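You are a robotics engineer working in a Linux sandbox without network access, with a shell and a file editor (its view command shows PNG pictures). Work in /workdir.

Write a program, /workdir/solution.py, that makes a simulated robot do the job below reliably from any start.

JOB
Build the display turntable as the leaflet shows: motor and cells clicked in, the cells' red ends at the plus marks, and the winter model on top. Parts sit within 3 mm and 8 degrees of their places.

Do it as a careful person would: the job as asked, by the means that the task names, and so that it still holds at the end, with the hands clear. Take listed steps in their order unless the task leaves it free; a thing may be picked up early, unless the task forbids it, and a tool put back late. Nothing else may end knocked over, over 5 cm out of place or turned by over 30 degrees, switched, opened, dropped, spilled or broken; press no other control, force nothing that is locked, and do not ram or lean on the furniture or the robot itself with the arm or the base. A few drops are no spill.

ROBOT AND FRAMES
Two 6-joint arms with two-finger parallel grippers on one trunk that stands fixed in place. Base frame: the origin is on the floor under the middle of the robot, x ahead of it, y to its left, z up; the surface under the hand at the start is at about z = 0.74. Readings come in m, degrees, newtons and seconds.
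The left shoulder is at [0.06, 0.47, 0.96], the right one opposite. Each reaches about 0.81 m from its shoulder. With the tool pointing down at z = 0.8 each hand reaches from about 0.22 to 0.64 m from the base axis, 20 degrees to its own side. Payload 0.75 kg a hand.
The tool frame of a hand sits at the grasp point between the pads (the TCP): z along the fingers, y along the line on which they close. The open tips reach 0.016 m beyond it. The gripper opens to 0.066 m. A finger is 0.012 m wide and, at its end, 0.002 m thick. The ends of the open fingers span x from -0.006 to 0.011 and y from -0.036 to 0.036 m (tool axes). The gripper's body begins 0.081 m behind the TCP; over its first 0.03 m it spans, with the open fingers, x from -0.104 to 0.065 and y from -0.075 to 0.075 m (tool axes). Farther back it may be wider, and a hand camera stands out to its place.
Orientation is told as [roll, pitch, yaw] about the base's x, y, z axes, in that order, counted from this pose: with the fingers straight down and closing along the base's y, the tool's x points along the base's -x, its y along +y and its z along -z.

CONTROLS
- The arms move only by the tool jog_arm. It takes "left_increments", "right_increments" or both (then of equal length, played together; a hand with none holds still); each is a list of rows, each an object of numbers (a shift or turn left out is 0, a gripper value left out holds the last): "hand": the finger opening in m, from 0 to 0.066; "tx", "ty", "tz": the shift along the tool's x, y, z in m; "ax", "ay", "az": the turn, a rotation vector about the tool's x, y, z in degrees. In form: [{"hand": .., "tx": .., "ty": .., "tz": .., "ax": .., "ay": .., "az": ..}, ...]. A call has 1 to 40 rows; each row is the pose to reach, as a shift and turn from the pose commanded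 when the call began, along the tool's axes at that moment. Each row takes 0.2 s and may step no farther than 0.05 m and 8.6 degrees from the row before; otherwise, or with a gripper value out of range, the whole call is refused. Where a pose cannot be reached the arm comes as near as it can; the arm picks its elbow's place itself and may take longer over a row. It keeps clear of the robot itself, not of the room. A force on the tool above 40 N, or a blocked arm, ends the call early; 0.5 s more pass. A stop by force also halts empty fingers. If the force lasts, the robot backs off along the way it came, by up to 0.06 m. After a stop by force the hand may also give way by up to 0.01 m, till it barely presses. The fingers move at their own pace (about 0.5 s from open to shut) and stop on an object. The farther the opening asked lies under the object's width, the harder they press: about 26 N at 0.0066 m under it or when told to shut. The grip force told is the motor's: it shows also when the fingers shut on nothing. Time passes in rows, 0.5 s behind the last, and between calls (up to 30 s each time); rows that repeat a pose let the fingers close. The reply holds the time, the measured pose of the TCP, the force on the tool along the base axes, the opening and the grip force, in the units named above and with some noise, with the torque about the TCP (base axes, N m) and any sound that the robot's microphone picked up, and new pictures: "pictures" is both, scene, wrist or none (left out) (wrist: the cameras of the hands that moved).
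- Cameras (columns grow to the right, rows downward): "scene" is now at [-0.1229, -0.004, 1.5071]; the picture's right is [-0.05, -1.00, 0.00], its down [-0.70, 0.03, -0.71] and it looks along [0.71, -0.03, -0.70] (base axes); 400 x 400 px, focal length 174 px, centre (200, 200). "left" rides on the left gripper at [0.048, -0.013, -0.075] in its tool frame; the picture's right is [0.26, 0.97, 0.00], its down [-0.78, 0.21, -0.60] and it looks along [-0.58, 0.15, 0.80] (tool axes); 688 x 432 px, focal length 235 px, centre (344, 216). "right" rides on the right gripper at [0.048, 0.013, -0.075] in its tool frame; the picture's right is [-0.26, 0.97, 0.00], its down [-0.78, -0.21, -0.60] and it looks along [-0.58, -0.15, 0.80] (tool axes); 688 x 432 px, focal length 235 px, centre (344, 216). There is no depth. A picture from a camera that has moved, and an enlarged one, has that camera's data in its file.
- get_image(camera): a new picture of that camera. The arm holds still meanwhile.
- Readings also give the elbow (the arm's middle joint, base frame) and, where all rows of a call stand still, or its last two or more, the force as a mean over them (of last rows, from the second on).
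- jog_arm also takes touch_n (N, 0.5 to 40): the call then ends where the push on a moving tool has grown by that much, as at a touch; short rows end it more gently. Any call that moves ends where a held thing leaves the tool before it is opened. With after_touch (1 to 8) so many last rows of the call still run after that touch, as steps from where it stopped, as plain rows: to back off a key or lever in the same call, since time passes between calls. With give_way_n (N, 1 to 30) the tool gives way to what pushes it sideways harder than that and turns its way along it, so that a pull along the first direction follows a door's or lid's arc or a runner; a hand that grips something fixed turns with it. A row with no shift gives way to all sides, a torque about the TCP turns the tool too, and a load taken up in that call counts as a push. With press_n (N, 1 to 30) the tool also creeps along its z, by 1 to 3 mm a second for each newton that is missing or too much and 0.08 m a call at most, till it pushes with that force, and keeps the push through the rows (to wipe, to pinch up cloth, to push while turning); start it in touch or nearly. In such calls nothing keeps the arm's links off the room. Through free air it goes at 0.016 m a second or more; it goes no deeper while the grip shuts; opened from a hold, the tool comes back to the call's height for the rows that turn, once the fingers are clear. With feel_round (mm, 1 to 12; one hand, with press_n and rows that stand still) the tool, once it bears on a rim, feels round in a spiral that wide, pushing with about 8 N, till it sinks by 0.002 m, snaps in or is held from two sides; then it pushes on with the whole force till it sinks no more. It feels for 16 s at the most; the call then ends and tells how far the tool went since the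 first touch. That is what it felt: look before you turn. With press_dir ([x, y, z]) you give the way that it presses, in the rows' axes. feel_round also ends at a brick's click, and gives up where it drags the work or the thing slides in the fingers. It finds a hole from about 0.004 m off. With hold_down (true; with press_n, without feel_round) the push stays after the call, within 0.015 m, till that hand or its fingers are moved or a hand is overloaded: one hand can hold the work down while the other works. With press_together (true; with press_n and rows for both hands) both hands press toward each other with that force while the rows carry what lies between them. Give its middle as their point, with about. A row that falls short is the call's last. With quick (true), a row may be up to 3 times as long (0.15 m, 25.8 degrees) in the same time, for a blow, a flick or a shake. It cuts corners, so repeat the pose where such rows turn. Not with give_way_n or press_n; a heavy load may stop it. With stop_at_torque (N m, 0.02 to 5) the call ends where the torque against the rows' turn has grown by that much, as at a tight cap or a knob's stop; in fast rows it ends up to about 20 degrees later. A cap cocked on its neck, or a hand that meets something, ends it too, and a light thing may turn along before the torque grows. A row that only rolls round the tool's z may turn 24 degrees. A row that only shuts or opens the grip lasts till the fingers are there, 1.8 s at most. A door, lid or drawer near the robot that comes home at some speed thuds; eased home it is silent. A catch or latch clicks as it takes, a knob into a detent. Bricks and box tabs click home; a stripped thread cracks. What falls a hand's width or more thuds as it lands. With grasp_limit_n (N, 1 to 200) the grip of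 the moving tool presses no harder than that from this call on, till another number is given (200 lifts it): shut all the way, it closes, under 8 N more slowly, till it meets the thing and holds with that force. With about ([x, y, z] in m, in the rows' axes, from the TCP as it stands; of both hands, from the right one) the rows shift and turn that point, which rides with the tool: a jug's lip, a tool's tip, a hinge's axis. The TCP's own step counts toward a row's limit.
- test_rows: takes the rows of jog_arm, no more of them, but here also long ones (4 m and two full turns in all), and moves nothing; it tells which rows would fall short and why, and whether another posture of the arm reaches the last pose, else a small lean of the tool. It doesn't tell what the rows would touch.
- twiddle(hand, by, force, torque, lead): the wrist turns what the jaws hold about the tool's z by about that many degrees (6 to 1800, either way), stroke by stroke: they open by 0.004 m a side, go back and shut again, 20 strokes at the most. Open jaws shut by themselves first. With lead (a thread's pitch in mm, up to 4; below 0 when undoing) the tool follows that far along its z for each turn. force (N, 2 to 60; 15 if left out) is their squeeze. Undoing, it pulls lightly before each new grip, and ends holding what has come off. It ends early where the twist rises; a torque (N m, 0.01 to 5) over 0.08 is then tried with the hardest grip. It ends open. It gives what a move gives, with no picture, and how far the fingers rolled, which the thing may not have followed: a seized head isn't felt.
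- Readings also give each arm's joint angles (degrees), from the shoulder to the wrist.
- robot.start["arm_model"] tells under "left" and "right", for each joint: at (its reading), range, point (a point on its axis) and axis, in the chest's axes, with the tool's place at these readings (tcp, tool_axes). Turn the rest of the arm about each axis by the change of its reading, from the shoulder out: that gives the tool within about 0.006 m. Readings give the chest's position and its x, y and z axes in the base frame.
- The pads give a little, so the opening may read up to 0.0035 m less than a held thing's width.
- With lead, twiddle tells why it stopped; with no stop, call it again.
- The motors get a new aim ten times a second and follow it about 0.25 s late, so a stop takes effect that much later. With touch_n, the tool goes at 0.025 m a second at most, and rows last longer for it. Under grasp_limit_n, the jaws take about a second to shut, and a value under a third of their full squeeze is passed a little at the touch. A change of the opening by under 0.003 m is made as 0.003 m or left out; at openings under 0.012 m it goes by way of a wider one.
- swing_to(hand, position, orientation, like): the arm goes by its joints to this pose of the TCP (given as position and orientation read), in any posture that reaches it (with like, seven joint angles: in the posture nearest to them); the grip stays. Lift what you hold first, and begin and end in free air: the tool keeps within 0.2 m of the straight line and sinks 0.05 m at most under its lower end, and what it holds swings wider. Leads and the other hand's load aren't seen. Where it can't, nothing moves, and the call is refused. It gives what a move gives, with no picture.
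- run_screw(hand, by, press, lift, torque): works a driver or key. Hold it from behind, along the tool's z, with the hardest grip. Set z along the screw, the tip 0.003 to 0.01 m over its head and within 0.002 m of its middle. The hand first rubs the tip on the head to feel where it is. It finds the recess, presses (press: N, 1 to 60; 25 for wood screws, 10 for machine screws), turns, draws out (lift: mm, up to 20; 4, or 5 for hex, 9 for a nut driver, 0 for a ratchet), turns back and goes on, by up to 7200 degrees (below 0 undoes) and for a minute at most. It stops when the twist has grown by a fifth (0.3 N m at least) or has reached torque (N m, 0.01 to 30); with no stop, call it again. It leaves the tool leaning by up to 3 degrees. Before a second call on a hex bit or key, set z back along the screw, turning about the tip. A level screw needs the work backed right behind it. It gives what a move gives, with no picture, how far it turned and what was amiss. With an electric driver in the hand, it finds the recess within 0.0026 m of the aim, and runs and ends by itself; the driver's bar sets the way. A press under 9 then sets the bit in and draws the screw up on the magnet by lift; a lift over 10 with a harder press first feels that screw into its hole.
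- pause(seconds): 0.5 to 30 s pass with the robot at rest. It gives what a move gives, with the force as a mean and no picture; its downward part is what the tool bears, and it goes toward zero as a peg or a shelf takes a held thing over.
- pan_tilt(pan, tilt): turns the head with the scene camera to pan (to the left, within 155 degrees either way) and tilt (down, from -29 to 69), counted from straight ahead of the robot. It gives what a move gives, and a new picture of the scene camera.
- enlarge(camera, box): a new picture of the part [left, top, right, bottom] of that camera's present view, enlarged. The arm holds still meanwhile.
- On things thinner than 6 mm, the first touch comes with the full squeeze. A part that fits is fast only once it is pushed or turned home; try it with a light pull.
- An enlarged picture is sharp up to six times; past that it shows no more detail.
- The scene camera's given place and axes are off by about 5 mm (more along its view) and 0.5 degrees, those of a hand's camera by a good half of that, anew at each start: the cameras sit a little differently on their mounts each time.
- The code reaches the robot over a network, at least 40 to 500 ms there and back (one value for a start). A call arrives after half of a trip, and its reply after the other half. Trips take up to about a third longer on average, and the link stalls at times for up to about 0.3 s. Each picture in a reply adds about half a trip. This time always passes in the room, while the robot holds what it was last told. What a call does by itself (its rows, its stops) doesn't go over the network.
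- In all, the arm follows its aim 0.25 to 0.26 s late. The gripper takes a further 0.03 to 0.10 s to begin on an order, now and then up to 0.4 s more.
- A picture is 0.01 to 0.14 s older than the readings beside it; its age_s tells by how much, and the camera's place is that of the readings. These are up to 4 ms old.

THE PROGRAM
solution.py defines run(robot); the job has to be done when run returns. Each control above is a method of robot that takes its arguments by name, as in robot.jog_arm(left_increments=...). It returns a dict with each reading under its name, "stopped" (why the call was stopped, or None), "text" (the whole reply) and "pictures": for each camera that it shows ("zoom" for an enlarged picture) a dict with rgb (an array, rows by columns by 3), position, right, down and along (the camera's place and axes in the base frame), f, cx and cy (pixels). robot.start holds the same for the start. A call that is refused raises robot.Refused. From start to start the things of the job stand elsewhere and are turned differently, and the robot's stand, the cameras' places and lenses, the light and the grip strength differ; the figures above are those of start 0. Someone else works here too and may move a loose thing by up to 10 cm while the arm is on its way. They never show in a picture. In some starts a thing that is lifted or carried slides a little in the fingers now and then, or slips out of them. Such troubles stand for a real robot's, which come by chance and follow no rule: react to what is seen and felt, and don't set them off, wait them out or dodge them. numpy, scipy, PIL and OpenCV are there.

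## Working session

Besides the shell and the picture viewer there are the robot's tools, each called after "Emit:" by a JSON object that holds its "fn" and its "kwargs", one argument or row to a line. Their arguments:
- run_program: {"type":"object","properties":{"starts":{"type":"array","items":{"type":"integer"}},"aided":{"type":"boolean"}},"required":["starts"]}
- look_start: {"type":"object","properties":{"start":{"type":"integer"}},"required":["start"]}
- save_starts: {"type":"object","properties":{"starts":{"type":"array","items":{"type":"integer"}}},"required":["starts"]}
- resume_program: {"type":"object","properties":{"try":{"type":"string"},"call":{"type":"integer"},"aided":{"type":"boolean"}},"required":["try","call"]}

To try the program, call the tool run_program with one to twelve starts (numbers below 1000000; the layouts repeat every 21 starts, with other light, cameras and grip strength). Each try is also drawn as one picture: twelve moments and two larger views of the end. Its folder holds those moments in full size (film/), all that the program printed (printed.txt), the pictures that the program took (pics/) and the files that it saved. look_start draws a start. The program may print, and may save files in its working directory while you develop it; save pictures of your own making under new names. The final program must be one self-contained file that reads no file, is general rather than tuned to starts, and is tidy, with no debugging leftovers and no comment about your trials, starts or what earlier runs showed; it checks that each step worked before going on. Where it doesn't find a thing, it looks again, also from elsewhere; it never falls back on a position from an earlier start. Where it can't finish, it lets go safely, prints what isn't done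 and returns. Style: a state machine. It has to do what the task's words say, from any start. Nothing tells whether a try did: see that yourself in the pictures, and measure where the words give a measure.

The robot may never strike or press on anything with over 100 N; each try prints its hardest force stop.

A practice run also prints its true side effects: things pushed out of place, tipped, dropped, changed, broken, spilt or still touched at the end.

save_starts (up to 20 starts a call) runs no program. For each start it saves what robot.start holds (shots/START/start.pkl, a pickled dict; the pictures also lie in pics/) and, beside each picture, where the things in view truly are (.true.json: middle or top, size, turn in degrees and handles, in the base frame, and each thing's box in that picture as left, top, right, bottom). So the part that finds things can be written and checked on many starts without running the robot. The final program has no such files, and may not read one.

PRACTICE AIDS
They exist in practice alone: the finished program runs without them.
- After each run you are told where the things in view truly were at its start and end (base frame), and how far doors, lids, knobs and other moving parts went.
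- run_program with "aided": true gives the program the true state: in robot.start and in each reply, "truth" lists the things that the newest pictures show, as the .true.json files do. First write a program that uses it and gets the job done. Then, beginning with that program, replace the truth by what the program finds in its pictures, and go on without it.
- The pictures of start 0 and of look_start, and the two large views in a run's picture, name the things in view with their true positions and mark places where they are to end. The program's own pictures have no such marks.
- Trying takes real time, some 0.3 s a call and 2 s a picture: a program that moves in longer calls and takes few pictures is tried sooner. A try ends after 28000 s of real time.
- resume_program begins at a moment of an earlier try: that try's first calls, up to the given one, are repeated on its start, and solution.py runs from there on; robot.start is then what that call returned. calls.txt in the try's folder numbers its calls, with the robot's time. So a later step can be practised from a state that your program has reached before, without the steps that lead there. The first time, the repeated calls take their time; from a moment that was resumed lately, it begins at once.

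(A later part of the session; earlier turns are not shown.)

```bash
cd /workdir; cat src/a_geometry.py src/b_shapes.py
```

```text
"""Builds the display turntable in the leaflet's order: cells, motor, gears, rollers, platter, model.

The scene camera finds the things, the hand cameras fit their shapes, and a state machine
fetches, seats and checks one part after the other.  Lengths are metres and angles radians,
except in the shapes, which are drawn in millimetres.
"""
import contextlib
import copy
import enum
import itertools
from dataclasses import dataclass, field, replace

import cv2
import numpy as np
from scipy import ndimage, optimize
from scipy.spatial import ConvexHull

MM, DEG = 1e-3, np.pi / 180
X, Y, Z = np.eye(3)
TOOL_DOWN = np.diag([-1., 1., -1.])


class Trouble(Exception):
    """A step did not work; the state machine decides what to do about it."""


# ---------------------------------------------------------------- geometry

def turn(vector):
    return cv2.Rodrigues(np.array(vector, float))[0]


def turn_vector(rotation):
    return cv2.Rodrigues(np.ascontiguousarray(rotation))[0].ravel()


def frame(place=(0, 0, 0), rotation=np.eye(3)):
    pose = np.eye(4)
    pose[:3, :3], pose[:3, 3] = rotation, place
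    return pose


def flat(x, y, z=0., yaw=0.):
    return frame((x, y, z), turn(Z * yaw))


def inverse(pose):
    return frame(-pose[:3, :3].T @ pose[:3, 3], pose[:3, :3].T)


def carry(pose, points):
    return np.asarray(points) @ pose[:3, :3].T + pose[:3, 3]


def nudged(pose, change):
    """The pose turned about its own origin by change[:3] and shifted by change[3:], in the outer axes."""
    return frame(pose[:3, 3] + change[3:6], turn(change[:3]) @ pose[:3, :3])


def shifted(pose, shift):
    return frame(pose[:3, 3] + shift, pose[:3, :3])


def difference(pose, origin):
    return np.r_[turn_vector(pose[:3, :3] @ origin[:3, :3].T), pose[:3, 3] - origin[:3, 3]]


def norm(vector):
    return np.linalg.norm(vector, axis=-1)


def unit(vector):
    return vector / np.maximum(norm(vector), 1e-12)[..., None]


def heading(vector):
    return np.arctan2(vector[1], vector[0])


def wrapped(angle):
    return (angle + np.pi) % (2 * np.pi) - np.pi


def between(a, b):
    """The shortest rotation vector that takes direction a to direction b."""
    cross = np.cross(a, b)
    return unit(cross) * np.arctan2(norm(cross), a @ b)


def apart(pose, other):
    """The level distance between two poses."""
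    return norm(pose[:2, 3] - other[:2, 3])


def spread(degrees, millimetres):
    """Standard deviations of a pose: three turns and three shifts."""
    return np.r_[np.broadcast_to(degrees, 3) * DEG, np.broadcast_to(millimetres, 3) * MM]


# ---------------------------------------------------------------- shapes

PAINTS = dict(table=(165, 165, 165), dark=(30, 30, 30), floor=(125, 125, 125), post=(85, 85, 85),
              steel=(120, 120, 120), bed=(55, 55, 55), finger=(25, 25, 25), red=(160, 45, 35),
              green=(40, 90, 55), orange=(170, 80, 30), yellow=(180, 140, 30), white=(190, 184, 170),
              brass=(120, 90, 20), felt=(125, 40, 48), bore=(85, 80, 70), winter=(150, 150, 150), hidden=(0, 0, 0))
PAINT = {name: index for index, name in enumerate(PAINTS)}
COLOURS = np.array(list(PAINTS.values()), float)
ALONG_X = frame(rotation=np.array([[0, 0, 1], [1, 0, 0], [0, 1, 0]]))


class Shape:
    """A closed surface of flat, painted faces."""

    def __init__(self):
        self.corners, self.faces, self.paints = [], [], []

    def add(self, corners, faces, paints, pose):
        self.faces += [np.array(face) + len(self.corners) for face in faces]
        self.paints += [PAINT[paint] for paint in np.broadcast_to(paints, len(faces))]
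        self.corners += list(carry(pose, np.array(corners) * MM))
        return self

    def lathe(self, profile, paints, pose=np.eye(4), sides=32):
        """Turns (radius, height) points about z: a solid if they begin on the axis, else a ring."""
        solid = profile[0][0] == 0
        paints = list(np.broadcast_to(paints, len(profile) - solid))
        rings = profile[1:-1] if solid else profile
        angles, grow = np.arange(sides) * 2 * np.pi / sides, 2 / (1 + np.cos(np.pi / sides))
        corners = [(r * grow * np.cos(a), r * grow * np.sin(a), z) for r, z in rings for a in angles]
        faces, painted = [], []
        for j in range(len(rings) - solid):
            low, high = j * sides, (j + 1) % len(rings) * sides
            faces += [(low + i, low + (i + 1) % sides, high + (i + 1) % sides, high + i) for i in range(sides)]
            painted += [paints[j + solid]] * sides
        if solid:
            faces += [range(sides - 1, -1, -1), range(len(corners) - sides, len(corners))]
            painted += [paints[0], paints[-1]]
        return self.add(corners, faces, painted, pose)

    def prism(self, outline, low, high, paint, pose=np.eye(4)):
        n = len(outline)
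        faces = [range(n - 1, -1, -1), range(n, 2 * n)] + [(i, (i + 1) % n, n + (i + 1) % n, n + i) for i in range(n)]
        return self.add([(x, y, z) for z in (low, high) for x, y in outline], faces, paint, pose)

    def hull(self, corners, paint, pose=np.eye(4)):
        corners = np.array(corners, float)
        hull = ConvexHull(corners)
        faces = [face if np.cross(*np.diff(corners[face], axis=0)) @ plane[:3] > 0 else face[::-1]
                 for face, plane in zip(hull.simplices, hull.equations)]
        return self.add(corners, faces, paint, pose)

    def done(self):
        self.corners, self.paints = np.array(self.corners), np.array(self.paints)
        loops = [(face, np.roll(face, -1)) for face in self.faces]
        self.normals = unit(np.array([np.cross(self.corners[a], self.corners[b]).sum(0) for a, b in loops]))
        self.anchors = self.corners[[face[0] for face in self.faces]]
        owner = {edge: index for index, loop in enumerate(loops) for edge in zip(*loop)}
        self.edges = np.array([(a, b, index, owner[b, a]) for (a, b), index in owner.items() if a < b])
        return self


def oblong(x, y):
    return [(-x, -y), (x, -y), (x, y), (-x, y)]


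def spot(x, y, z=0., degrees=0.):
    return flat(x * MM, y * MM, z * MM, degrees * DEG)


FLOOR = 8 * MM
POST, RING, BAYS, FORKS = (-33.23, 33.23), (-57.23, 33.23), (-30, -60), (90, 210, 330)


def base_shape():
    """Origin: on the floor plate under the spindle; +x toward the plus marks, -y toward the switch."""
    shape = Shape().lathe([(0, -8), (89, -8), (89, 0), (0, 0)], 'floor', sides=48)
    shape.lathe([(92, 0), (92, 13.9), (88, 13.9), (88, 0)], 'dark', sides=96)
    for place, radius, top in (((0, 0), 4, 50), (POST, 3, 33)):
        shape.lathe([(0, 0), (2 * radius, 0), (2 * radius, 18), (0, 18)], ['post', 'post', 'floor'], spot(*place))
        shape.lathe([(0, 18), (radius, 18), (radius, top - 2.3), (radius - 1.15, top), (0, top)], 'steel', spot(*place), 20)
    shape.lathe([(15.45, 0), (15.45, 6.9), (13.7, 6.9), (12.33, 5.5), (12.33, 0)], 'dark', spot(*RING))
    half = [(6.45, 0), (6.45, 30.85), (4.6, 30.85), (2.9, 28.4), (2.9, 24.35)]
    for degrees, (low, high) in itertools.product(FORKS, ((63.1, 66.35), (77.7, 81))):
        shape.prism(half + [(-y, z) for y, z in half[::-1]], low, high, 'dark', spot(0, 0, 0, degrees) @ ALONG_X)
    for y in BAYS:
        shape.prism(oblong(25.2, 4.05), 0, 1.2, 'bed', spot(0, y))
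        for degrees, x in itertools.product((0, 180), (-18, 18)):
            clip = [(7.65, 0), (10.55, 0), (10.55, 10.7), (9.1, 10.7), (7.65, 8.7)]
            shape.prism(clip, x - 2.9, x + 2.9, 'dark', spot(0, y, 0, degrees) @ ALONG_X)
        for degrees in (90, 270):
            contact = [(25.75, 0), (26.65, 0), (26.65, 11), (28.7, 13.8), (27.8, 14.3), (25.75, 11)]
            shape.prism(contact, -5.8, 5.8, 'steel', spot(0, y, 0, degrees) @ ALONG_X)
        shape.prism(oblong(6.5, 1.58), 0, .15, 'red', spot(38, y)).prism(oblong(1.58, 6.5), 0, .15, 'red', spot(38, y))
        shape.prism(oblong(6.5, 1.58), 0, .15, 'bed', spot(-38, y))
    return shape.prism(oblong(8.8, 2), 2.2, 9.5, 'red', spot(0, -92.4)).done()


def cell_shape():
    """Along x, the red end at +x."""
    profile = [(0, -25), (6.4, -25), (7, -24.4), (7, 9), (7, 23), (6.4, 23.6), (2.6, 23.6), (2.6, 25), (0, 25)]
    return Shape().lathe(profile, ['steel', 'green', 'green', 'red', 'red', 'red', 'steel', 'steel'], ALONG_X, 24).done()


def roller_shape():
    half = [(0, 9.5), (2.5, 9.5), (2.5, 5), (7.6, 5), (9, 3.6)]
    paints = ['steel'] * 2 + ['orange'] * 5 + ['steel'] * 2
    return Shape().lathe([(r, -x) for r, x in half] + half[::-1], paints, ALONG_X, 24).done()


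def motor_shape():
    shape = Shape().lathe([(0, 0), (10.9, 0), (12, 1.1), (12, 15.9), (10.9, 17), (0, 17)], 'steel')
    return shape.lathe([(0, 18), (6, 18), (6, 24), (0, 24)], 'brass', sides=24).done()


def gear_shape(radius, hub, bore, paint):
    """The disc's radius is taken halfway up the teeth."""
    profile = [(radius, 0), (radius, 5.3), (hub, 5.3), (hub, 13), (bore, 13), (bore, 0)]
    return Shape().lathe(profile, [paint] * 4 + ['bore', paint], sides=40).done()


def platter_shape():
    shape = Shape().lathe([(0, 0), (91, 0), (91, 21), (87, 21), (0, 21)], ['dark'] * 3 + ['felt'], sides=96)
    return shape.lathe([(0, 21), (18, 21), (18, 35), (16, 37), (0, 37)], 'dark').done()


def model_shape():
    """Origin: under the middle of the mount; the gun points along -y."""
    shape = Shape().lathe([(0, 0), (25, 0), (25, 20), (0, 20)], 'yellow').prism(oblong(23.5, 46), 20, 26, 'dark')
    hull = [(25, -40, 26), (25, 49, 26), (25, 49, 39.5), (25, -25, 39.5), (25, -40, 36), (15, -50, 33), (15, -50, 26)]
    turret = [(16, -11, 39.5), (7, -22, 39.5), (16, 22, 39.5), (14.5, -10, 51), (6, -21, 51), (14.5, 20, 51)]
    for piece in (hull, turret, [(1.5, y, z) for y in (-83, -21) for z in (44.5, 47)]):
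        shape.hull(piece + [(-x, y, z) for x, y, z in piece], 'winter')
    return shape.done()


def fingertips_shape(gap):
    """In the grip frame: the origin lies between the ends of the fingers, which point along z."""
    finger = [(x, y, 0) for x in (-5, 5) for y in (-.13, 1.5)]
    finger += [(-20.8, 4.35, -45), (14.1, 4.35, -45), (14.1, 21.7, -45), (-20.8, 14.2, -45)]
    shape = Shape()
    for side in (1, -1):
        shape.hull(np.array(finger) * (1, side, 1), 'finger', frame(Y * side * gap / 2))
    shape.done().paints[shape.normals[:, 2] < -.9] = PAINT['hidden']
    return shape


def hand_shape(gap):
    """All that the hand hides from its own camera, in the grip frame."""
    finger = [(x, y, 0) for x in (-5, 5) for y in (-.13, 1.5)] + [(-33, 7.5, -78), (16, 5, -52), (16, 25.5, -52), (-33, 30, -78)]
    root = [(x, y, z) for x, z in ((14, -49), (25, -60), (25, -75), (-33, -78)) for y in (7, 38)]
    shape = Shape().prism(oblong(28, 62), -88, -76, 'hidden', spot(-10, 0))
    for side, piece in itertools.product((1, -1), (finger, root)):
        shape.hull(np.array(piece) * (1, side, 1), 'hidden', frame(Y * side * gap / 2))
    return shape.done()
```

```bash
cd /workdir; cat src/c_vision.py src/c_vision2.py
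```

```text
# ---------------------------------------------------------------- pictures

def camera_pose(picture):
    left, _, right = np.linalg.svd(np.array([picture['right'], picture['down'], picture['along']], float).T)
    return frame(picture['position'], left @ right)


def grey_gains(rgb):
    """Channel gains that make the table, which fills most of the picture, neutral."""
    pixels = cv2.blur(rgb, (5, 5))[::4, ::4].reshape(-1, 3) + 1.
    level = pixels.mean(1)
    pixels = pixels[(level > .6 * np.median(level)) & (pixels.max(1) < 250)]
    return 1 / np.median(pixels / pixels.mean(1, keepdims=True), 0)


class View:
    """A colour-balanced picture and the pose of its camera."""

    def __init__(self, picture, pose, gains):
        self.image = picture['rgb'].astype(np.float32) * gains.astype(np.float32)
        self.f, self.centre = picture['f'], np.array([picture['cx'], picture['cy']]) - .5
        self.size = np.array(self.image.shape[1::-1])
        self.pose, self.screens, self.blurs = pose, [], {}

    def blurred(self, sigma):
        sigma = round(max(.7, sigma) * 2) / 2 + .2
        if sigma not in self.blurs:
            self.blurs[sigma] = cv2.GaussianBlur(self.image, (0, 0), sigma) * max(1, sigma / 1.2)
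        return self.blurs[sigma]

    def pixels(self, points):
        """Of points in the camera's axes."""
        return points[..., :2] / np.maximum(points[..., 2:], 1e-3) * self.f + self.centre

    def project(self, points):
        return self.pixels(carry(inverse(self.pose), points))

    def on_level(self, pixel, height):
        ray = self.pose[:3, :3] @ np.r_[(pixel - self.centre) / self.f, 1]
        return self.pose[:3, 3] + ray * (height - self.pose[2, 3]) / ray[2]

    def scale(self, point):
        """Pixels a metre at that point."""
        return self.f / max(carry(inverse(self.pose), point)[2], .02)

    def inside(self, pixels, margin=0):
        return ((pixels > margin) & (pixels < self.size - 1 - margin)).all(-1)

    def around(self, point, radius):
        """The part of the picture near a point."""
        half = radius * self.scale(point)
        low = np.clip(self.project(point) - half, 0, self.size - 9).astype(int)
        high = np.clip(self.project(point) + half, low + 9, self.size).astype(int)
        part = copy.copy(self)
        part.image, part.centre, part.size, part.blurs = self.image[low[1]:high[1], low[0]:high[0]], self.centre - low, high - low, {}
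        return part


def overhead(eye, level, corner, size):
    """An empty view straight down from the eye; on the level a pixel is a millimetre, and the first lies at the corner."""
    picture = dict(rgb=np.zeros(size[::-1] + (3,)), f=(eye[2] - level) / MM,
                   cx=(eye[0] - corner[0]) / MM + .5, cy=(corner[1] - eye[1]) / MM + .5)
    return View(picture, frame(eye, turn(X * np.pi)), np.ones(3))


def sample(image, pixels):
    pixels = pixels.astype(np.float32)
    return cv2.remap(image, pixels[..., 0], pixels[..., 1], cv2.INTER_LINEAR, borderMode=cv2.BORDER_REPLICATE)


class Drawing:
    """What a view should show: for each pixel the inverse depth, the paint and whose surface it is."""

    def __init__(self, view, bodies):
        self.view, size = view, view.size[::-1]
        self.nearness, self.paint, self.owner = np.zeros(size, np.float32), np.zeros(size, np.int8), np.zeros(size, np.int8)
        for shape, pose in view.screens:
            self.draw(shape, pose, 0)
        for shape, pose in bodies:
            self.draw(shape, inverse(view.pose) @ pose, 0)

    def including(self, shape, pose):
        other = copy.copy(self)
        other.nearness, other.paint, other.owner = self.nearness.copy(), self.paint.copy(), self.owner.copy()
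        other.draw(shape, inverse(self.view.pose) @ pose, 1)
        return other

    def draw(self, shape, pose, owner):
        view = self.view
        corners, normals = carry(pose, shape.corners), shape.normals @ pose[:3, :3].T
        offsets = (normals * carry(pose, shape.anchors)).sum(1)
        pixels = np.clip(view.pixels(corners), -2e4, 2e4)
        xs, ys = (((np.arange(n) - c) / view.f).astype(np.float32) for n, c in zip(view.size, view.centre))
        for index in np.flatnonzero(offsets < -1e-5):
            face = shape.faces[index]
            outline, depths = pixels[face], corners[face, 2]
            x0, y0 = np.maximum(outline.min(0), 0).astype(int)
            x1, y1 = np.minimum(outline.max(0) + 2, view.size).astype(int)
            if x1 <= x0 or y1 <= y0 or depths.max() < .004:
                continue
            mask = np.zeros((y1 - y0, x1 - x0), np.uint8)
            cv2.fillPoly(mask, [np.round((outline - (x0, y0)) * 16).astype(np.int32)], 1, shift=4)
            a, b, c = normals[index] / offsets[index]
            nearness = np.clip(a * xs[x0:x1] + b * ys[y0:y1, None] + c, 1 / depths.max(), 1 / max(depths.min(), .004))
            window = np.s_[y0:y1, x0:x1]
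            mask = (mask > 0) & (nearness > self.nearness[window])
            self.nearness[window][mask] = nearness[mask]
            self.paint[window][mask], self.owner[window][mask] = shape.paints[index], owner


def heights(bodies, level, corner, size):
    """The top of the bodies over the level, on the grid of an overhead view; also that view."""
    view = overhead(np.r_[corner + np.array(size) * (MM / 2, -MM / 2), level + 200], level, corner, size)
    return np.maximum(200 - 1 / np.maximum(Drawing(view, bodies).nearness, 1 / 200), 0), view


def contrast_table():
    """For each pair of paints: the colour direction of the step between them, and whether its sign is known."""
    level = COLOURS.mean(1)
    hue = COLOURS - level[:, None]
    step, vivid = hue[None] - hue[:, None], norm(hue) > 25
    coloured = (vivid[None] | vivid[:, None]) & (norm(step) > 20)
    ratio = np.log((level[None] + 1) / (level[:, None] + 1))
    ratio[PAINT['steel']] *= .6
    ratio[:, PAINT['steel']] *= .6
    shaded = ~coloured & (np.abs(ratio) > .6)
    tinted = ~coloured & ~shaded & (norm(step) > 10)
    direction = np.ones(step.shape) / 3 ** .5
    direction[shaded] *= np.sign(ratio[shaded])[:, None]
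    direction[coloured], direction[tinted] = unit(step[coloured]), 3 * unit(step[tinted])
    return direction, coloured | shaded | tinted


STEP_COLOUR, STEP_SIGNED = contrast_table()


class Outline:
    """Points on the visible edges of a shape, with the way across each edge and its expected colour step."""

    def __init__(self, backdrop, shape, pose, creases=False, spacing=3.):
        view, drawing = backdrop.view, backdrop.including(shape, pose)
        pose = inverse(view.pose) @ pose
        corners = carry(pose, shape.corners)
        facing = ((shape.normals @ pose[:3, :3].T) * carry(pose, shape.anchors)).sum(1) < 0
        start, end, one, two = shape.edges.T
        border = (facing[one] != facing[two]) | facing[one] & (shape.paints[one] != shape.paints[two])
        if creases:
            border |= facing[one] & ((shape.normals[one] * shape.normals[two]).sum(1) < .8)
        start, end, one, two = shape.edges[border & (corners[start, 2] > .01) & (corners[end, 2] > .01)].T
        runs = view.pixels(corners[end]) - view.pixels(corners[start])
        totals = np.r_[0, np.cumsum(np.minimum(norm(runs), 2000))]
        marks = np.arange(spacing / 2, totals[-1], spacing)
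        edge = np.searchsorted(totals, marks) - 1
        share = ((marks - totals[edge]) / np.diff(totals)[edge])[:, None]
        points = shape.corners[start[edge]] * (1 - share) + shape.corners[end[edge]] * share
        pixels, depth = view.pixels(carry(pose, points)), carry(pose, points)[:, 2]
        across = unit(runs[edge]) @ [[0, 1], [-1, 0]]

        def beside(layer, distance):
            where = np.clip(np.round(pixels + distance * across).astype(int), 0, view.size - 1)
            return layer[where[:, 1], where[:, 0]]

        own = shape.paints[np.where(facing[one], one, two)[edge]]
        before, after = beside(drawing.paint, -1.6), beside(drawing.paint, 1.6)
        nearness = np.array([beside(drawing.nearness, -1.6), beside(drawing.nearness, 1.6)])
        slack = .5 * MM + 2.5 * depth / view.f
        keep = view.inside(pixels, 4) & (nearness.min(0) * (depth - slack) < 1) & (nearness.max(0) * (depth - 3 * slack) < 1)
        keep &= (before == own) & (beside(drawing.owner, -1.6) > 0) | (after == own) & (beside(drawing.owner, 1.6) > 0)
        keep &= (before == beside(drawing.paint, -2.8)) & (after == beside(drawing.paint, 2.8))
        for distance in (-5, -1.6, 1.6, 5):
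            keep &= beside(drawing.paint, distance) != PAINT['hidden']
        if not creases:
            keep &= STEP_SIGNED[before, after]
        self.view, self.points, self.pixels, self.across = view, points[keep], pixels[keep], across[keep]
        self.colour, self.signed = STEP_COLOUR[before, after][keep], STEP_SIGNED[before, after][keep]

    def measure(self, image, reach):
        """Finds each edge in the picture within reach pixels; sets self.found and self.weight."""
        steps = np.arange(-reach - 1.5, reach + 1.51, .5)
        line = self.pixels[:, None] + steps[:, None] * self.across[:, None]
        along = (self.across @ [[0, 1], [-1, 0]])[:, None]
        profile = (sum(sample(image, line + k * along) for k in (-1, 0, 1)) / 3 * self.colour[:, None]).sum(2)
        slope = profile[:, 2:] - profile[:, :-2]
        slope = np.where(self.signed[:, None], slope, np.abs(slope))
        left, middle, right, steps = slope[:, :-2], slope[:, 1:-1], slope[:, 2:], steps[2:-2]
        peaks = np.where((middle >= left) & (middle >= right), middle, 0)
        best = np.arange(len(peaks)), np.argmax(peaks * np.exp(-.5 * (steps / reach) ** 2), 1)
        bend = np.minimum(left[best] - 2 * middle[best] + right[best], -1e-6)
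        offset = steps[best[1]] + np.clip(.25 * (left[best] - right[best]) / bend, -.3, .3)
        self.found = self.pixels + offset[:, None] * self.across
        self.weight = np.clip((peaks[best] - 2) / 8, 0, 1) * np.where(self.signed, 1, .4)

    def misfit(self, pose):
        """The distances to the found edges in pixels, and their derivatives by a nudge of the pose."""
        view, world = self.view, carry(pose, self.points)
        seen = carry(inverse(view.pose), world)
        slope = np.c_[self.across, -(self.across * seen[:, :2]).sum(1) / seen[:, 2]] * view.f / seen[:, 2:]
        slope = slope @ view.pose[:3, :3].T
        return ((view.pixels(seen) - self.found) * self.across).sum(1), np.c_[np.cross(world - pose[:3, 3], slope), slope]


@dataclass
class Sighting:
    pose: np.ndarray
    score: float
    count: int = 0
    covariance: np.ndarray = None


def fit(backdrop, shape, pose, prior, deviation, blur=0., reaches=(8, 5, 3, 2.5), creases=False):
    """Moves the pose till the shape's edges lie on the picture's; the score is the share that then do."""
    view = backdrop.view
    scale = view.scale(pose[:3, 3])
    sigma, stiffness = blur * scale, np.diag(1 / deviation ** 2)
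    for reach in reaches:
        outline = Outline(backdrop, shape, pose, creases and reach < 6)
        if len(outline.points) < 12:
            return Sighting(pose, 0.)
        reach = round(max(reach, reach ** 2 * .04 * MM * scale) + sigma)
        outline.measure(view.blurred(sigma), reach)
        for _ in range(4):
            miss, slope = outline.misfit(pose)
            weight = outline.weight / (1 + (4 * miss / reach) ** 2) / max(1., sigma)
            covariance = np.linalg.inv(slope.T @ (slope * weight[:, None]) + stiffness)
            pose = nudged(pose, -covariance @ (slope.T @ (weight * miss) + stiffness @ difference(pose, prior)))
    good = (np.abs(outline.misfit(pose)[0]) < 1.2 + .5 * sigma) & (outline.weight > .15)
    worth = np.where(outline.signed, 1, .3)
    return Sighting(pose, good @ worth / worth.sum(), len(good), covariance)


def search(backdrop, shape, poses, radius, blur=0., level=True):
    """Slides the shape's outline over the picture for each pose; gives the best place, moved on its level."""
    view = backdrop.view
    scale = view.scale(poses[0][:3, 3])
    stride = max(1, round(radius * scale / 16))
    image = view.blurred(max(blur * scale, stride, 1))
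    slopes = np.concatenate([cv2.Sobel(image, cv2.CV_32F, *order) / 8 for order in ((1, 0), (0, 1))], 2)
    steps = np.arange(-round(radius * scale / stride), round(radius * scale / stride) + 1) * stride
    best = Sighting(poses[0], 0.)
    for pose in poses:
        outline = Outline(backdrop, shape, pose)
        if len(outline.points) < 10:
            continue
        some = np.s_[::len(outline.points) // 250 + 1]
        pixels, across, colour = np.round(outline.pixels[some]).astype(int), outline.across[some], outline.colour[some]
        columns = np.clip(pixels[:, 0, None, None] + steps, 0, view.size[0] - 1)
        rows = np.clip(pixels[:, 1, None, None] + steps[:, None], 0, view.size[1] - 1)
        local = slopes[rows, columns]
        dx, dy = (np.einsum('nijc,nc->nij', part, colour) for part in (local[..., :3], local[..., 3:]))
        cosine = (dx * across[:, 0, None, None] + dy * across[:, 1, None, None]) / (np.hypot(dx, dy) + 3)
        scores = (cosine * np.abs(cosine)).mean(0)
        row, column = np.unravel_index(scores.argmax(), scores.shape)
        if scores[row, column] > best.score:
            shift = np.array([steps[column], steps[row]])
            place = view.on_level(view.project(pose[:3, 3]) + shift, pose[2, 3]) if level else \
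                pose[:3, 3] + view.pose[:3, :2] @ shift / scale
            best = Sighting(frame(place, pose[:3, :3]), scores[row, column])
    return best




# The winter model seen from above, dark (0) to light (9), in 2 mm squares; the gun points to the left.
MODEL_LOOK = """
....620112567643546554323444334566666545566655544
.546641133467752445555322344444677778758788868877
.655454333346651124233210111332455677758678869999
.665555455554210010000000000000111333446545656777
5666777776763100112333444445443222234457744556665
6654556776641111125778877788877543333456743445566
4445556776512320157778777778878877545788854434666
2356667776423212576677788878888888656778864434666
4566666665431125777777788878888888655678854445666
4566554454320167887778788888888888644457853456667
4555432343211278888888877788888888644457854456678
5555333343245578888888888888888888543357833456678
6777777777667678888888888888888888643258843456666
6665653565455578888888888888888888654578853445566
5677742255233378888788777788888888656688854444567
5777763235322368886678788878888888646778854455677
5677774346323346887878788888888888645789954555567
5577777776212544787888889888888888657889855545567
5555688887522554578888888889988888667899955555677
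5666788888645766567888988899998877778899844544556
5546787888755546656677777778887767788999622443345
.434664466533321332222333222334455566654222333445
.634666556666654554343442432345788889635454459999
.665643346787666677773344877776889999549865469999
....656667777667789886566898887898998459998779999
"""


class Camouflage:
    """Finds the winter model, whose outline hardly shows against the table, by its markings."""

    def __init__(self, shape):
        digits = np.array([list(row) for row in MODEL_LOOK.split()])
        grey = np.where(digits == '.', '5', digits).astype(np.float32)
        x, y = np.meshgrid(np.arange(-24, 25, 2) * MM, np.arange(-48, 49, 2) * MM, indexing='ij')
        tops, above = heights([(shape, np.eye(4))], 0., np.array([-.03, .06]), (60, 120))
        z = sample(tops, above.project(np.dstack([x, y, 0 * x])))
        self.shape, known = shape, (digits != '.') & (z > .02)
        self.points = np.dstack([x, y, z])[known]
        self.patterns = {band: self.band(grey, band, 1 / (2 * MM))[known] for band in ((2.5, 12), (1, 5))}

    @staticmethod
    def band(grey, band, scale):
        fine, coarse = (cv2.GaussianBlur(grey, (0, 0), size * MM * scale) for size in band)
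        return fine - coarse

    def matcher(self, backdrop, pose, band):
        """A function that tells for poses near this one, each shifted in many ways, how well the markings agree."""
        view = backdrop.view
        image = self.band(np.log(view.image.mean(2) + 20), band, view.scale(pose[:3, 3] + Z * .04))
        hidden = (backdrop.paint == PAINT['hidden']).astype(np.float32)
        seen = carry(inverse(view.pose) @ pose, self.points)
        nearness = sample(backdrop.including(self.shape, pose).nearness, view.pixels(seen)[None])[0]
        some = nearness * (seen[:, 2] - 4 * MM) < 1 if band[0] < 2 else np.s_[::3]
        points, pattern = self.points[some], self.patterns[band][some]

        def agreement(pose, shifts=np.zeros((1, 3))):
            pixels = view.project(carry(pose, points) + shifts[:, None])
            values = sample(image, pixels) * view.inside(pixels) * (1 - sample(hidden, pixels))
            used = (values != 0).mean(1)
            return values @ pattern / np.sqrt(((values ** 2).sum(1) + 1e-2) * (pattern @ pattern) * np.maximum(used, .8))
        return agreement if len(points) > 100 else lambda pose, shifts=[0]: np.zeros(len(shifts))

    def search(self, backdrop, poses, radius):
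        steps = np.arange(-radius, radius + MM, 3 * MM)
        shifts = np.array([(x, y, 0) for x in steps for y in steps])
        agreement = self.matcher(backdrop, poses[0], (2.5, 12))
        scores = np.array([agreement(pose, shifts) for pose in poses])
        return [shifted(poses[index], shifts[scores[index].argmax()]) for index in np.argsort(-scores.max(1))[:4]]

    def fit(self, backdrop, pose, deviation):
        agreement, step = self.matcher(backdrop, pose, (1, 5)), np.minimum(deviation, spread(2, 1.5))

        def cost(change):
            return .004 * ((change * step / deviation) ** 2).sum() - agreement(nudged(pose, change * step))[0]
        best = optimize.minimize(cost, np.zeros(6), method='Nelder-Mead',
                                 options=dict(initial_simplex=np.r_[np.zeros((1, 6)), np.eye(6)], xatol=.05, fatol=1e-3))
        pose = nudged(pose, best.x * step)
        return Sighting(pose, 1.3 * agreement(pose)[0], len(self.points))
```

```bash
cd /workdir; cat src/d_arm.py src/e_parts.py
```

```text
# ---------------------------------------------------------------- arms

JOINTS = [0, 1, 3, 4, 5, 6]
TIPS = frame((3.8 * MM, 0, 14.9 * MM))
OPEN = .066
SLACK = np.radians([[-.17, -1.9, -.7, -.12, -.25, -.15], [.15, -.3, .1, .12, .15, .15]])
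SLACK_RANGE = np.radians([.3, 1, .6, .4, .5, .4])
STIFFNESS = np.array([100, 265, 300, 100, 120, 100])
WRIST = [3, 4, 5]


def read_pose(reply, side):
    roll, pitch, yaw = np.radians(reply[side + '_orientation'])
    return frame(reply[side + '_position'], turn(Z * yaw) @ turn(Y * pitch) @ turn(X * roll) @ TOOL_DOWN)


class Arm:
    """One arm, steered by its joints.  Its poses are those of the grip frame, corrected by the calibration."""

    def __init__(self, robot, side):
        self.robot, self.side, self.sign = robot, side, 1 if side == 'left' else -1
        start, model = robot.start, robot.start['arm_model'][side]
        chest = frame(start['chest position'], np.array(start['chest axes'], float).T)
        self.zero = np.radians(model['at'])[JOINTS]
        self.points = carry(chest, np.array(model['point'])[JOINTS])
        self.axes = unit(np.array(model['axis'])[JOINTS] @ chest[:3, :3].T)
        self.tool = chest @ frame(model['tcp'], turn(turn_vector(np.array(model['tool_axes'], float).T)))
        self.limits = np.clip(np.radians(model['range'])[JOINTS] + [3 * DEG, -3 * DEG],
                              np.radians([[-170], [-45], [20], [-100], [18], [-170]]),
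                              np.radians([[170], [66], [155], [100], [115], [170]]))
        self.shoulder = self.points[1]
        self.nominal_mount = inverse(read_pose(start, side)) @ camera_pose(start['pictures'][side])
        self.mount, self.offsets = self.nominal_mount, np.zeros(6)
        self.grip_in_camera = inverse(self.mount) @ TIPS
        self.gains = grey_gains(start['pictures'][side]['rgb'])
        self.slack, self.held, self.load = SLACK.copy(), np.eye(4), 0.
        self.clicked = False
        self.take(start)
        self.lose_aim()

    def chain(self, joints):
        """The tool's pose as the motors tell it, and how it changes with each joint."""
        rotation, shift, axes, points = np.eye(3), np.zeros(3), np.empty((6, 3)), np.empty((6, 3))
        for i in range(6):
            axes[i], points[i] = rotation @ self.axes[i], rotation @ self.points[i] + shift
            rotation = rotation @ turn(self.axes[i] * (joints[i] - self.zero[i]))
            shift = points[i] - rotation @ self.points[i]
        pose = frame(shift, rotation) @ self.tool
        return pose, np.c_[axes, np.cross(axes, pose[:3, 3] - points)].T

    def unchain(self, pose, joints):
        for _ in range(25):
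            now, slopes = self.chain(joints)
            miss = difference(pose, now)
            if np.abs(miss).max() < 2e-5:
                return joints
            step = np.linalg.solve(slopes.T @ slopes + 1e-6 * np.eye(6), slopes.T @ miss)
            joints = joints + step / max(1, np.abs(step).max() / .5)
        return None

    def camera(self, joints):
        return self.chain(joints + self.offsets)[0] @ self.mount

    @property
    def pose(self):
        return self.camera(self.joints) @ self.grip_in_camera

    def stretch(self, pose):
        """The distance from the shoulder to the wrist at this pose."""
        return norm(pose[:3, 3] - .215 * pose[:3, 2] - self.shoulder)

    def solve(self, pose, near=None):
        """The joint readings that give this pose, or None where it is out of easy reach."""
        tool = pose @ inverse(self.mount @ self.grip_in_camera)
        if near is None:
            wrist = tool[:3, 3] - .2 * tool[:3, 2] - self.shoulder
            if norm(wrist) > .62:
                return None
            near = np.radians([0, 30, 80, 0, 70, 0])
            for joint in (0, 5):
                now, slopes = self.chain(near)
                angle = heading(wrist) - heading(now[:3, 3] - self.shoulder) if joint == 0 else \
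                    heading(tool[:3, 1]) - heading(now[:3, 1])
                near[joint] += wrapped(angle) * np.sign(slopes[2, joint])
        joints = self.unchain(tool, near + self.offsets)
        if joints is None:
            return None
        joints = wrapped(joints - self.offsets)
        return joints if ((joints > self.limits[:, 0]) & (joints < self.limits[:, 1])).all() else None

    def take(self, reply):
        rough = np.radians(reply[self.side + '_joint angles'])[JOINTS]
        fine = self.unchain(read_pose(reply, self.side), rough)
        self.joints = rough if fine is None or np.abs(fine - rough).max() > DEG else fine
        self.gap, self.force = reply[self.side + '_finger_gap'], np.array(reply[self.side + '_contact_force'])
        self.reply = reply
        self.listen(reply)

    def listen(self, reply):
        self.clicked = self.clicked or any(word in str(reply.get('heard')) for word in ('snap', 'click'))

    def lose_aim(self):
        """The commanded pose is only guessed from now till the next swing."""
        self.aim, self.adrift = self.joints + self.slack.mean(0), True

    def wait(self, seconds=.5):
        self.take(self.robot.pause(seconds=seconds))

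    def swing(self, joints):
        """An absolute move in free air, after which the commanded pose is known."""
        tool = self.chain(joints)[0]
        r = tool[:3, :3] @ TOOL_DOWN.T
        angles = np.degrees([np.arctan2(r[2, 1], r[2, 2]), -np.arcsin(r[2, 0]), np.arctan2(r[1, 0], r[0, 0])])
        self.take(self.robot.swing_to(hand=self.side, position=tool[:3, 3].tolist(), orientation=angles.tolist(),
                                      like=np.insert(np.degrees(joints), 2, 0).tolist()))
        self.aim, self.adrift = joints, False
        self.check_arrival()

    def check_arrival(self):
        if self.reply['stopped'] or 'out of reach' in self.reply['text']:
            self.lose_aim()
            raise Trouble(f"the {self.side} arm did not arrive: {self.reply['stopped'] or 'out of reach'}")

    def command(self, aims, gap=None, **options):
        """Plays joint aims as rows."""
        dense, last = [], self.aim
        for aim in aims:
            speeds = np.array([self.chain(joints)[1] @ (aim - last) for joints in np.linspace(last, aim, 3)])
            count = int(max(norm(speeds[:, :3]).max() / (7.5 * DEG), norm(speeds[:, 3:]).max() / .044)) + 1
            dense += list(np.linspace(last, aim, count + 1)[1:])
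            last = aim
        for first in range(0, len(dense), 40):
            origin, rows = inverse(self.chain(self.aim)[0]), []
            for aim in dense[first:first + 40]:
                step = origin @ self.chain(aim)[0]
                values = np.r_[step[:3, 3], np.degrees(turn_vector(step[:3, :3]))].tolist()
                rows.append(dict(zip(('tx', 'ty', 'tz', 'ax', 'ay', 'az'), values), **({} if gap is None else {'hand': gap})))
            self.take(self.robot.jog_arm(**{self.side + '_increments': rows}, **options))
            self.aim = aim
            self.check_arrival()

    def lead(self, joints, force):
        """How far the soft joints' aims must lie ahead for the hand to exert this force."""
        return self.chain(joints)[1][3:].T @ force / STIFFNESS

    def follow(self, path, gap=None, learn=False, extra=0.):
        """Moves through joint readings, each joint led by the lag that its friction needs that way."""
        lag = np.clip(self.aim - self.joints - self.lead(self.joints, Z * self.load), *self.slack)
        last, aims = self.joints, []
        for joints in path:
            way = np.where(np.abs(joints - last) > .03 * DEG, np.sign(joints - last), 0)
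            lag = np.where(way > 0, self.slack[1], np.where(way < 0, self.slack[0], lag))
            aims.append(joints + lag + extra + self.lead(joints, Z * self.load))
            last = joints
        self.command(aims, gap)
        if learn:
            lesson = np.repeat((.4, .25), 3) * np.clip(last - self.joints, -.5 * DEG, .5 * DEG)
            self.slack = np.clip(self.slack + np.where(way == [[-1], [1]], lesson, 0), SLACK - SLACK_RANGE, SLACK + SLACK_RANGE)
            self.slack[0] = self.slack.min(0)

    def line(self, pose, stride=.03, near=False):
        """Joint readings along the straight way to a pose."""
        goal = self.solve(pose, self.joints if near else None)
        if goal is None:
            raise Trouble(f'a place is out of the {self.side} arm\'s reach')
        start = self.pose[:3, 3]
        count = int(max(norm(pose[:3, 3] - start) / stride, np.abs(goal - self.joints).max() / (6.5 * DEG))) + 1
        path = []
        for share in np.arange(1, count) / count:
            joints = self.joints + share * (goal - self.joints)
            facing = (self.camera(joints) @ self.grip_in_camera)[:3, :3]
            straight = self.solve(frame(start + share * (pose[:3, 3] - start), facing), joints)
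            path.append(joints if straight is None else straight)
        return path + [goal]

    def move(self, pose, gap=None, stride=.03):
        self.follow(self.line(pose, stride), gap)

    def miss(self, goal, joints=None):
        """How far what is held (or the fingers' end) stands from the goal."""
        return difference(self.camera(self.joints if joints is None else joints) @ self.grip_in_camera @ self.held, goal)

    def approximate(self, goal, joints, free):
        """The joints, changed only in the free ones, that bring what is held nearest to the goal."""
        joints, here = joints.copy(), self.camera(joints) @ self.grip_in_camera @ self.held
        weights = np.array([.02, .02, .02, 1, 1, 1 in free])
        slopes = np.array([self.miss(here, joints + step) / 1e-3 for step in np.eye(6)[free] * 1e-3]).T
        for _ in range(4):
            joints[free] -= np.linalg.lstsq(slopes * weights[:, None], self.miss(goal, joints) * weights, rcond=None)[0]
        return joints

    def nudge(self, goal, leeway, share=1., **options):
        """A small move, by that share of the height, that spares the sticky joints as far as the leeway in height allows."""
        for free in (WRIST, [1] + WRIST, [1, 2] + WRIST, [0, 1, 2] + WRIST):
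            joints = self.approximate(goal, self.joints, free)
            left = self.miss(goal, joints)
            if norm(left[:3]) < 1.6 * DEG and abs(left[5]) < leeway:
                break
        if share < 1:
            joints = self.approximate(goal, self.joints + share * (joints - self.joints), WRIST)
        rows = 2 + int(share * norm(self.miss(goal)[3:]) / .005)
        self.follow(np.linspace(self.joints, joints, rows + 1)[1:], **options)

    def settle(self, goal, within=1.5 * MM, leeway=2.5 * MM):
        """Corrects in free air till the goal is met."""
        for _ in range(6):
            miss = self.miss(goal)
            if norm(miss[3:5]) < within and abs(miss[5]) < leeway and norm(miss[:3]) < 2 * DEG:
                return
            self.nudge(goal, leeway, learn=True)

    def rise(self, height):
        """Goes straight up to this height of the fingers' end, or as far as the arm reaches."""
        for _ in range(3):
            pose = self.pose
            steps = np.arange(height - pose[2, 3], 4 * MM, -5 * MM)
            goal = next((shifted(pose, Z * step) for step in steps if self.solve(shifted(pose, Z * step), self.joints) is not None), None)
            if goal is None:
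                break
            self.follow(self.line(goal, .008, near=True))
        if self.adrift:
            self.swing(self.aim)

    def sink(self, goal, depth=0., step=3 * MM, guided=-np.inf):
        """Goes down over the goal in small steps, to that depth or till it bears; gives the height left.

        Below the height from which it is guided, it no longer steers sideways."""
        stalls, idle = 0, max(self.force[2], 2)
        for _ in range(60):
            miss = self.miss(goal)
            height = miss[5]
            if height < MM - depth or stalls > 3 or stalls > 1 and self.force[2] > idle + 7:
                break
            target = shifted(goal, miss[3:] * (1, 1, 0) * (height < guided) - Z * depth)
            self.nudge(target, .5 * MM, min(step / (height + depth), 1), extra=np.eye(6)[1] * stalls * .3 * DEG)
            stalls = stalls + 1 if height - self.miss(goal)[5] < .6 * MM else max(stalls - 1, 0)
        return self.miss(goal)[5]

    def press(self, force):
        """Pushes straight down, giving way sideways, till it feels that force or hears a click."""
        for _ in range(8):
            if self.clicked or self.force[2] > force - 2:
                return
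            change = self.force * (.7, .7, 0) - Z * min(force - self.force[2], 8)
            try:
                self.command(np.linspace(self.aim, self.aim + self.lead(self.joints, change), 4)[1:])
            except Trouble:
                return

    def relax(self):
        self.follow([self.joints])

    def grip(self, gap, **options):
        self.command([self.aim], gap, **options)

    def look(self, at=None, zoom=1.):
        """A new picture of the hand's camera, enlarged round a point."""
        if at is None:
            reply = self.robot.get_image(camera=self.side)
        else:
            whole = View(self.robot.start['pictures'][self.side], self.camera(self.joints), self.gains)
            half = whole.size / zoom / 2
            middle = np.clip(whole.project(at), half, whole.size - half)
            reply = self.robot.enlarge(camera=self.side, box=np.r_[middle - half, middle + half].tolist())
        self.listen(reply)
        picture = reply['pictures'][self.side if at is None else 'zoom']
        joints = self.unchain(camera_pose(picture) @ inverse(self.nominal_mount), self.joints)
        self.joints = self.joints if joints is None else joints
        view = View(picture, self.camera(self.joints), self.gains)
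        view.screens = [(hand_shape(self.gap), self.grip_in_camera)]
        return view


class Calibration:
    """A Kalman filter over both arms' joint offsets and camera mounts, the base's place and the table's height."""

    def __init__(self, arms, table):
        self.arms, self.mounts = arms, [arm.mount for arm in arms]
        self.state = np.r_[np.zeros(27), table]
        arm = np.r_[np.array([1.5, .6, .6, 2.5, 2.5, 2.5]) * DEG, spread(.3, 1.2)]
        self.covariance = np.diag(np.r_[arm, arm, 0, 0, 0, 2 * MM] ** 2)
        self.drift = np.diag(np.r_[np.tile(np.r_[np.full(6, .02 * DEG), spread(.01, .03)], 2), np.zeros(4)] ** 2)

    @property
    def table(self):
        return self.state[27]

    @staticmethod
    def base_in(state):
        return flat(state[24], state[25], state[27] + FLOOR, state[26])

    @property
    def base(self):
        return self.base_in(self.state)

    def base_moved(self, pose):
        self.state[24:27] = pose[0, 3], pose[1, 3], heading(pose[:3, 0])
        self.covariance[24:27], self.covariance[:, 24:27] = 0, 0
        self.covariance[24:27, 24:27] = np.diag([.05, .05, .3]) ** 2

    def update(self, arm, view, sighting):
        """Takes in one sight of the base, unless it is too surprising; tells whether it did."""
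        index, base_in_camera = self.arms.index(arm), inverse(view.pose) @ sighting.pose
        axes = np.kron(np.eye(2), view.pose[:3, :3])
        noise = np.diag(spread(.12, .3) ** 2) + 2 * axes.T @ sighting.covariance @ axes

        def miss(state):
            own = state[12 * index:12 * index + 12]
            camera = arm.chain(arm.joints + own[:6])[0] @ nudged(self.mounts[index], own[6:])
            return difference(inverse(camera) @ self.base_in(state), base_in_camera)

        covariance, state = self.covariance + self.drift, self.state
        for _ in range(3):
            slopes = np.array([(miss(state + step) - miss(state - step)) / 2e-3 for step in np.eye(28) * 1e-3]).T
            innovation = slopes @ (state - self.state) - miss(state)
            doubt = np.linalg.inv(slopes @ covariance @ slopes.T + noise)
            gain = covariance @ slopes.T @ doubt
            state = self.state + gain @ innovation
        expected = innovation @ doubt @ innovation < 8 ** 2
        if expected:
            self.state, self.covariance = state, covariance - gain @ slopes @ covariance
            for each, mount, own in zip(self.arms, self.mounts, state[:24].reshape(2, 12)):
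                each.offsets, each.mount = own[:6], nudged(mount, own[6:])
        return expected


# ---------------------------------------------------------------- parts

def turns(axis, degrees):
    return [frame(rotation=turn(axis * angle * DEG)) for angle in degrees]


def stance(height, tipped=0.):
    return frame(Z * height * MM, turn(Y * tipped * DEG))


@dataclass
class Hold:
    """Where the fingers take a part, in its own frame and in millimetres; how far the hand may lean to seat it so."""
    width: float
    height: float
    lowest: float
    spins: tuple = (0,)
    cost: float = 0.
    lean: float = 24

    @property
    def opening(self):
        return min(OPEN, (self.width + 12) * MM)

    def poses(self, pitch, roll=0.):
        """The grip frames, as deep as the lowest corner of the open fingers allows."""
        corner = 5 * abs(np.sin(pitch)) + self.opening / MM / 2 * abs(np.sin(roll))
        depth = min((self.height - self.lowest - corner) / np.cos(pitch) / np.cos(roll), 12)
        lean = frame(Z * self.height * MM, turn(Y * pitch) @ TOOL_DOWN) @ frame(Z * depth * MM)
        return [spin @ lean for spin in turns(Z, self.spins)] if depth > 1.8 else []


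@dataclass
class Grip:
    """A hold with the hand leaning in one way, and the turns of the part that it serves for."""
    hold: Hold
    pose: np.ndarray
    twins: list
    pitch: float
    cost: float


@dataclass(eq=False)
class Kind:
    """A sort of part.  Its axis is the one that it is round about; its first stance is the one it is taken in."""
    name: str
    shape: Shape
    cue: str
    count: int
    axis: np.ndarray
    stances: list
    holds: list
    flips: tuple = (0,)
    weight: float = 0.
    blur: float = 0.
    creases: bool = False
    plain: float = .75

    def __post_init__(self):
        self.radius = norm(self.shape.corners[:, :2]).max()
        self.middle = (self.shape.corners.max(0) + self.shape.corners.min(0)) / 2

    @property
    def twins(self):
        """Turns that leave the part as it is, as far as they matter to the hand."""
        if self.axis is X:
            return turns(X, (0, -8, 8, -16, 16))
        return turns(Z, range(0, 360, 15) if self.axis is Z else (0,))

    @property
    def grips(self):
        grips = []
        for hold, pitch, roll in itertools.product(self.holds, range(-48, 49, 8), (0, 8, 16) if self.axis is X else (0,)):
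            twins = turns(X, {roll, -roll}) if self.axis is X else self.twins
            cost = hold.cost + (abs(pitch) + 1.5 * roll) / 10 + (pitch / 25) ** 2
            grips += [Grip(hold, pose, twins, pitch, cost) for pose in hold.poses(pitch * DEG, roll * DEG)]
        return sorted(grips, key=lambda grip: grip.cost)

    def aligned(self, pose, like):
        """Of the poses that look the same as this one, the nearest to another."""
        pose = max((pose @ flip for flip in turns(Z, self.flips)), key=lambda each: each[:3, 0] @ like[:3, 0])
        if self.axis is X:
            return pose @ frame(rotation=turn(X * np.arctan2(-pose[2, 1], pose[2, 2])))
        if self.axis is Z and pose[:3, 2] @ like[:3, 2] > 0:
            return frame(pose[:3, 3], turn(between(like[:3, 2], pose[:3, 2])) @ like[:3, :3])
        return pose

    def lying(self, place, stances):
        """The poses that it may have at this place on the ground."""
        return [flat(*place, yaw * DEG) @ each for each in stances
                for yaw in ((0,) if self.axis is not None and abs(each[2, :3] @ self.axis) > .99 else range(0, 360, 12))]

    def search(self, backdrop, poses, radius):
        return [search(backdrop, self.shape, poses, radius, self.blur).pose]

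    def fit(self, backdrop, pose, deviation):
        return fit(backdrop, self.shape, pose, pose, deviation, self.blur, creases=self.creases)

    def locate(self, backdrop, poses, radius):
        """The best sighting near the poses: as they lie, or raised or tilted if that is clearly better."""
        deviation = spread([.1, .1, .1 if len(poses) == 1 and self.axis is Z else 10], [10, 10, .05])
        best = max((self.fit(backdrop, pose, deviation) for pose in self.search(backdrop, poses, radius)), key=by_score)
        for tilt, gain in ((.1, .08), (8, .12)):
            free = self.fit(backdrop, best.pose, np.maximum(deviation, spread([tilt, tilt, .1], 5)))
            best = free if free.score > best.score + gain else best
        return Sighting(self.aligned(best.pose, best.pose), best.score)

    def recognise(self, backdrop, place, radius):
        """The best sighting near a place on the ground, in whatever stance."""
        proper = self.locate(backdrop, self.lying(place, self.stances[:1]), radius)
        if proper.score > .85 or len(self.stances) == 1:
            return proper
        tumbled = self.locate(backdrop, self.lying(place, self.stances[1:]), radius)
        return tumbled if tumbled.score > proper.score + .1 else proper


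class Model(Kind):
    def __post_init__(self):
        super().__post_init__()
        self.markings = Camouflage(self.shape)

    def search(self, backdrop, poses, radius):
        return self.markings.search(backdrop, poses, radius)

    def fit(self, backdrop, pose, deviation):
        return self.markings.fit(backdrop, pose, deviation)


def by_score(sighting):
    return sighting.score


ACROSS, LENGTHWISE, NEVER = (0, 180), (90, 270), -1


def askew(spins, degrees):
    return [spin + side * degrees for spin in spins for side in (1, -1)]


BASE = Kind('base', base_shape(), 'dark', 1, None, [stance(FLOOR / MM)], [Hold(8, 42, 33, range(0, 360, 20))], weight=4)
PLATTER = Kind('platter', platter_shape(), 'felt', 1, Z, [stance(0)], [Hold(36, 31, 24.5)], weight=1.5)
MODEL = Model('model', model_shape(), 'winter', 1, None, [stance(0)],
              [Hold(50, 33, 24, LENGTHWISE), Hold(54, 33, 24, askew(LENGTHWISE, 20), 6, NEVER)], weight=.5)
LARGE_GEAR = Kind('large gear', gear_shape(28.85, 9, 4.3, 'white'), 'white', 1, Z, [stance(0), stance(13, 180)],
                  [Hold(18, 11.5, 6.8, lean=16)], blur=MM)
SMALL_GEAR = Kind('small gear', gear_shape(17.6, 7, 3.2, 'yellow'), 'yellow', 1, Z, [stance(0), stance(13, 180)],
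                  [Hold(14, 11.5, 6.8, lean=16)], blur=MM)
CELL = Kind('cell', cell_shape(), 'green', 2, X, [stance(7)],
            [Hold(14, 0, -5.2, ACROSS), Hold(50, 0, -5.5, LENGTHWISE, 2, NEVER),
             Hold(15, 0, -5.5, askew(ACROSS, 22), 5, NEVER)], blur=.5 * MM)
ROLLER = Kind('roller', roller_shape(), 'orange', 3, X, [stance(9), stance(9.3, 55)],
              [Hold(18, 0, -5.2, ACROSS), Hold(19, 0, -7, LENGTHWISE + ACROSS, 2, NEVER),
               Hold(19, 0, -7, askew(ACROSS, 30) + askew(ACROSS, 60), 5, NEVER)], ACROSS, blur=.25 * MM, creases=True, plain=.68)
MOTOR = Kind('motor', motor_shape(), 'brass', 1, Z, [stance(0), stance(12, 90)],
             [Hold(24, 15, 10.5), Hold(24, 11, 2, cost=3, lean=NEVER)], blur=.8 * MM, creases=True, plain=.62)
SMALL = (CELL, MOTOR, LARGE_GEAR, SMALL_GEAR, ROLLER)


@dataclass(eq=False)
class Step:
    """One part's seat in the base's frame.  Coming down, the part first can touch at the entry, and is guided lower down."""
    kind: Kind
    seat: np.ndarray
    entry: float
    guided: float
    clicks: bool = False

    @property
    def seats(self):
        return [self.seat @ flip @ twin for flip in turns(Z, self.kind.flips) for twin in self.kind.twins]


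STEPS = [*(Step(CELL, spot(0, y, 8.6), 12.7 * MM, 8.5 * MM, clicks=True) for y in BAYS),
         Step(MOTOR, spot(*RING, .5), 6.4 * MM, 3.5 * MM, clicks=True),
         Step(LARGE_GEAR, spot(0, 0, 18), 32 * MM, 26 * MM),
         Step(SMALL_GEAR, spot(*POST, 18), 15 * MM, 10 * MM),
         *(Step(ROLLER, spot(0, 0, 0, degrees) @ spot(72, 0, 27), 12.4 * MM, 4 * MM) for degrees in FORKS),
         Step(PLATTER, spot(0, 0, 18), 19 * MM, 8 * MM),
         Step(MODEL, spot(0, 0, 39), 16 * MM, 10 * MM)]
COVER = STEPS[-2]


@dataclass(eq=False)
class Thing:
    kind: Kind
    pose: np.ndarray
    score: float = 1.

    @property
    def body(self):
        return self.kind.shape, self.pose

    @property
    def middle(self):
        return carry(self.pose, self.kind.middle)
```

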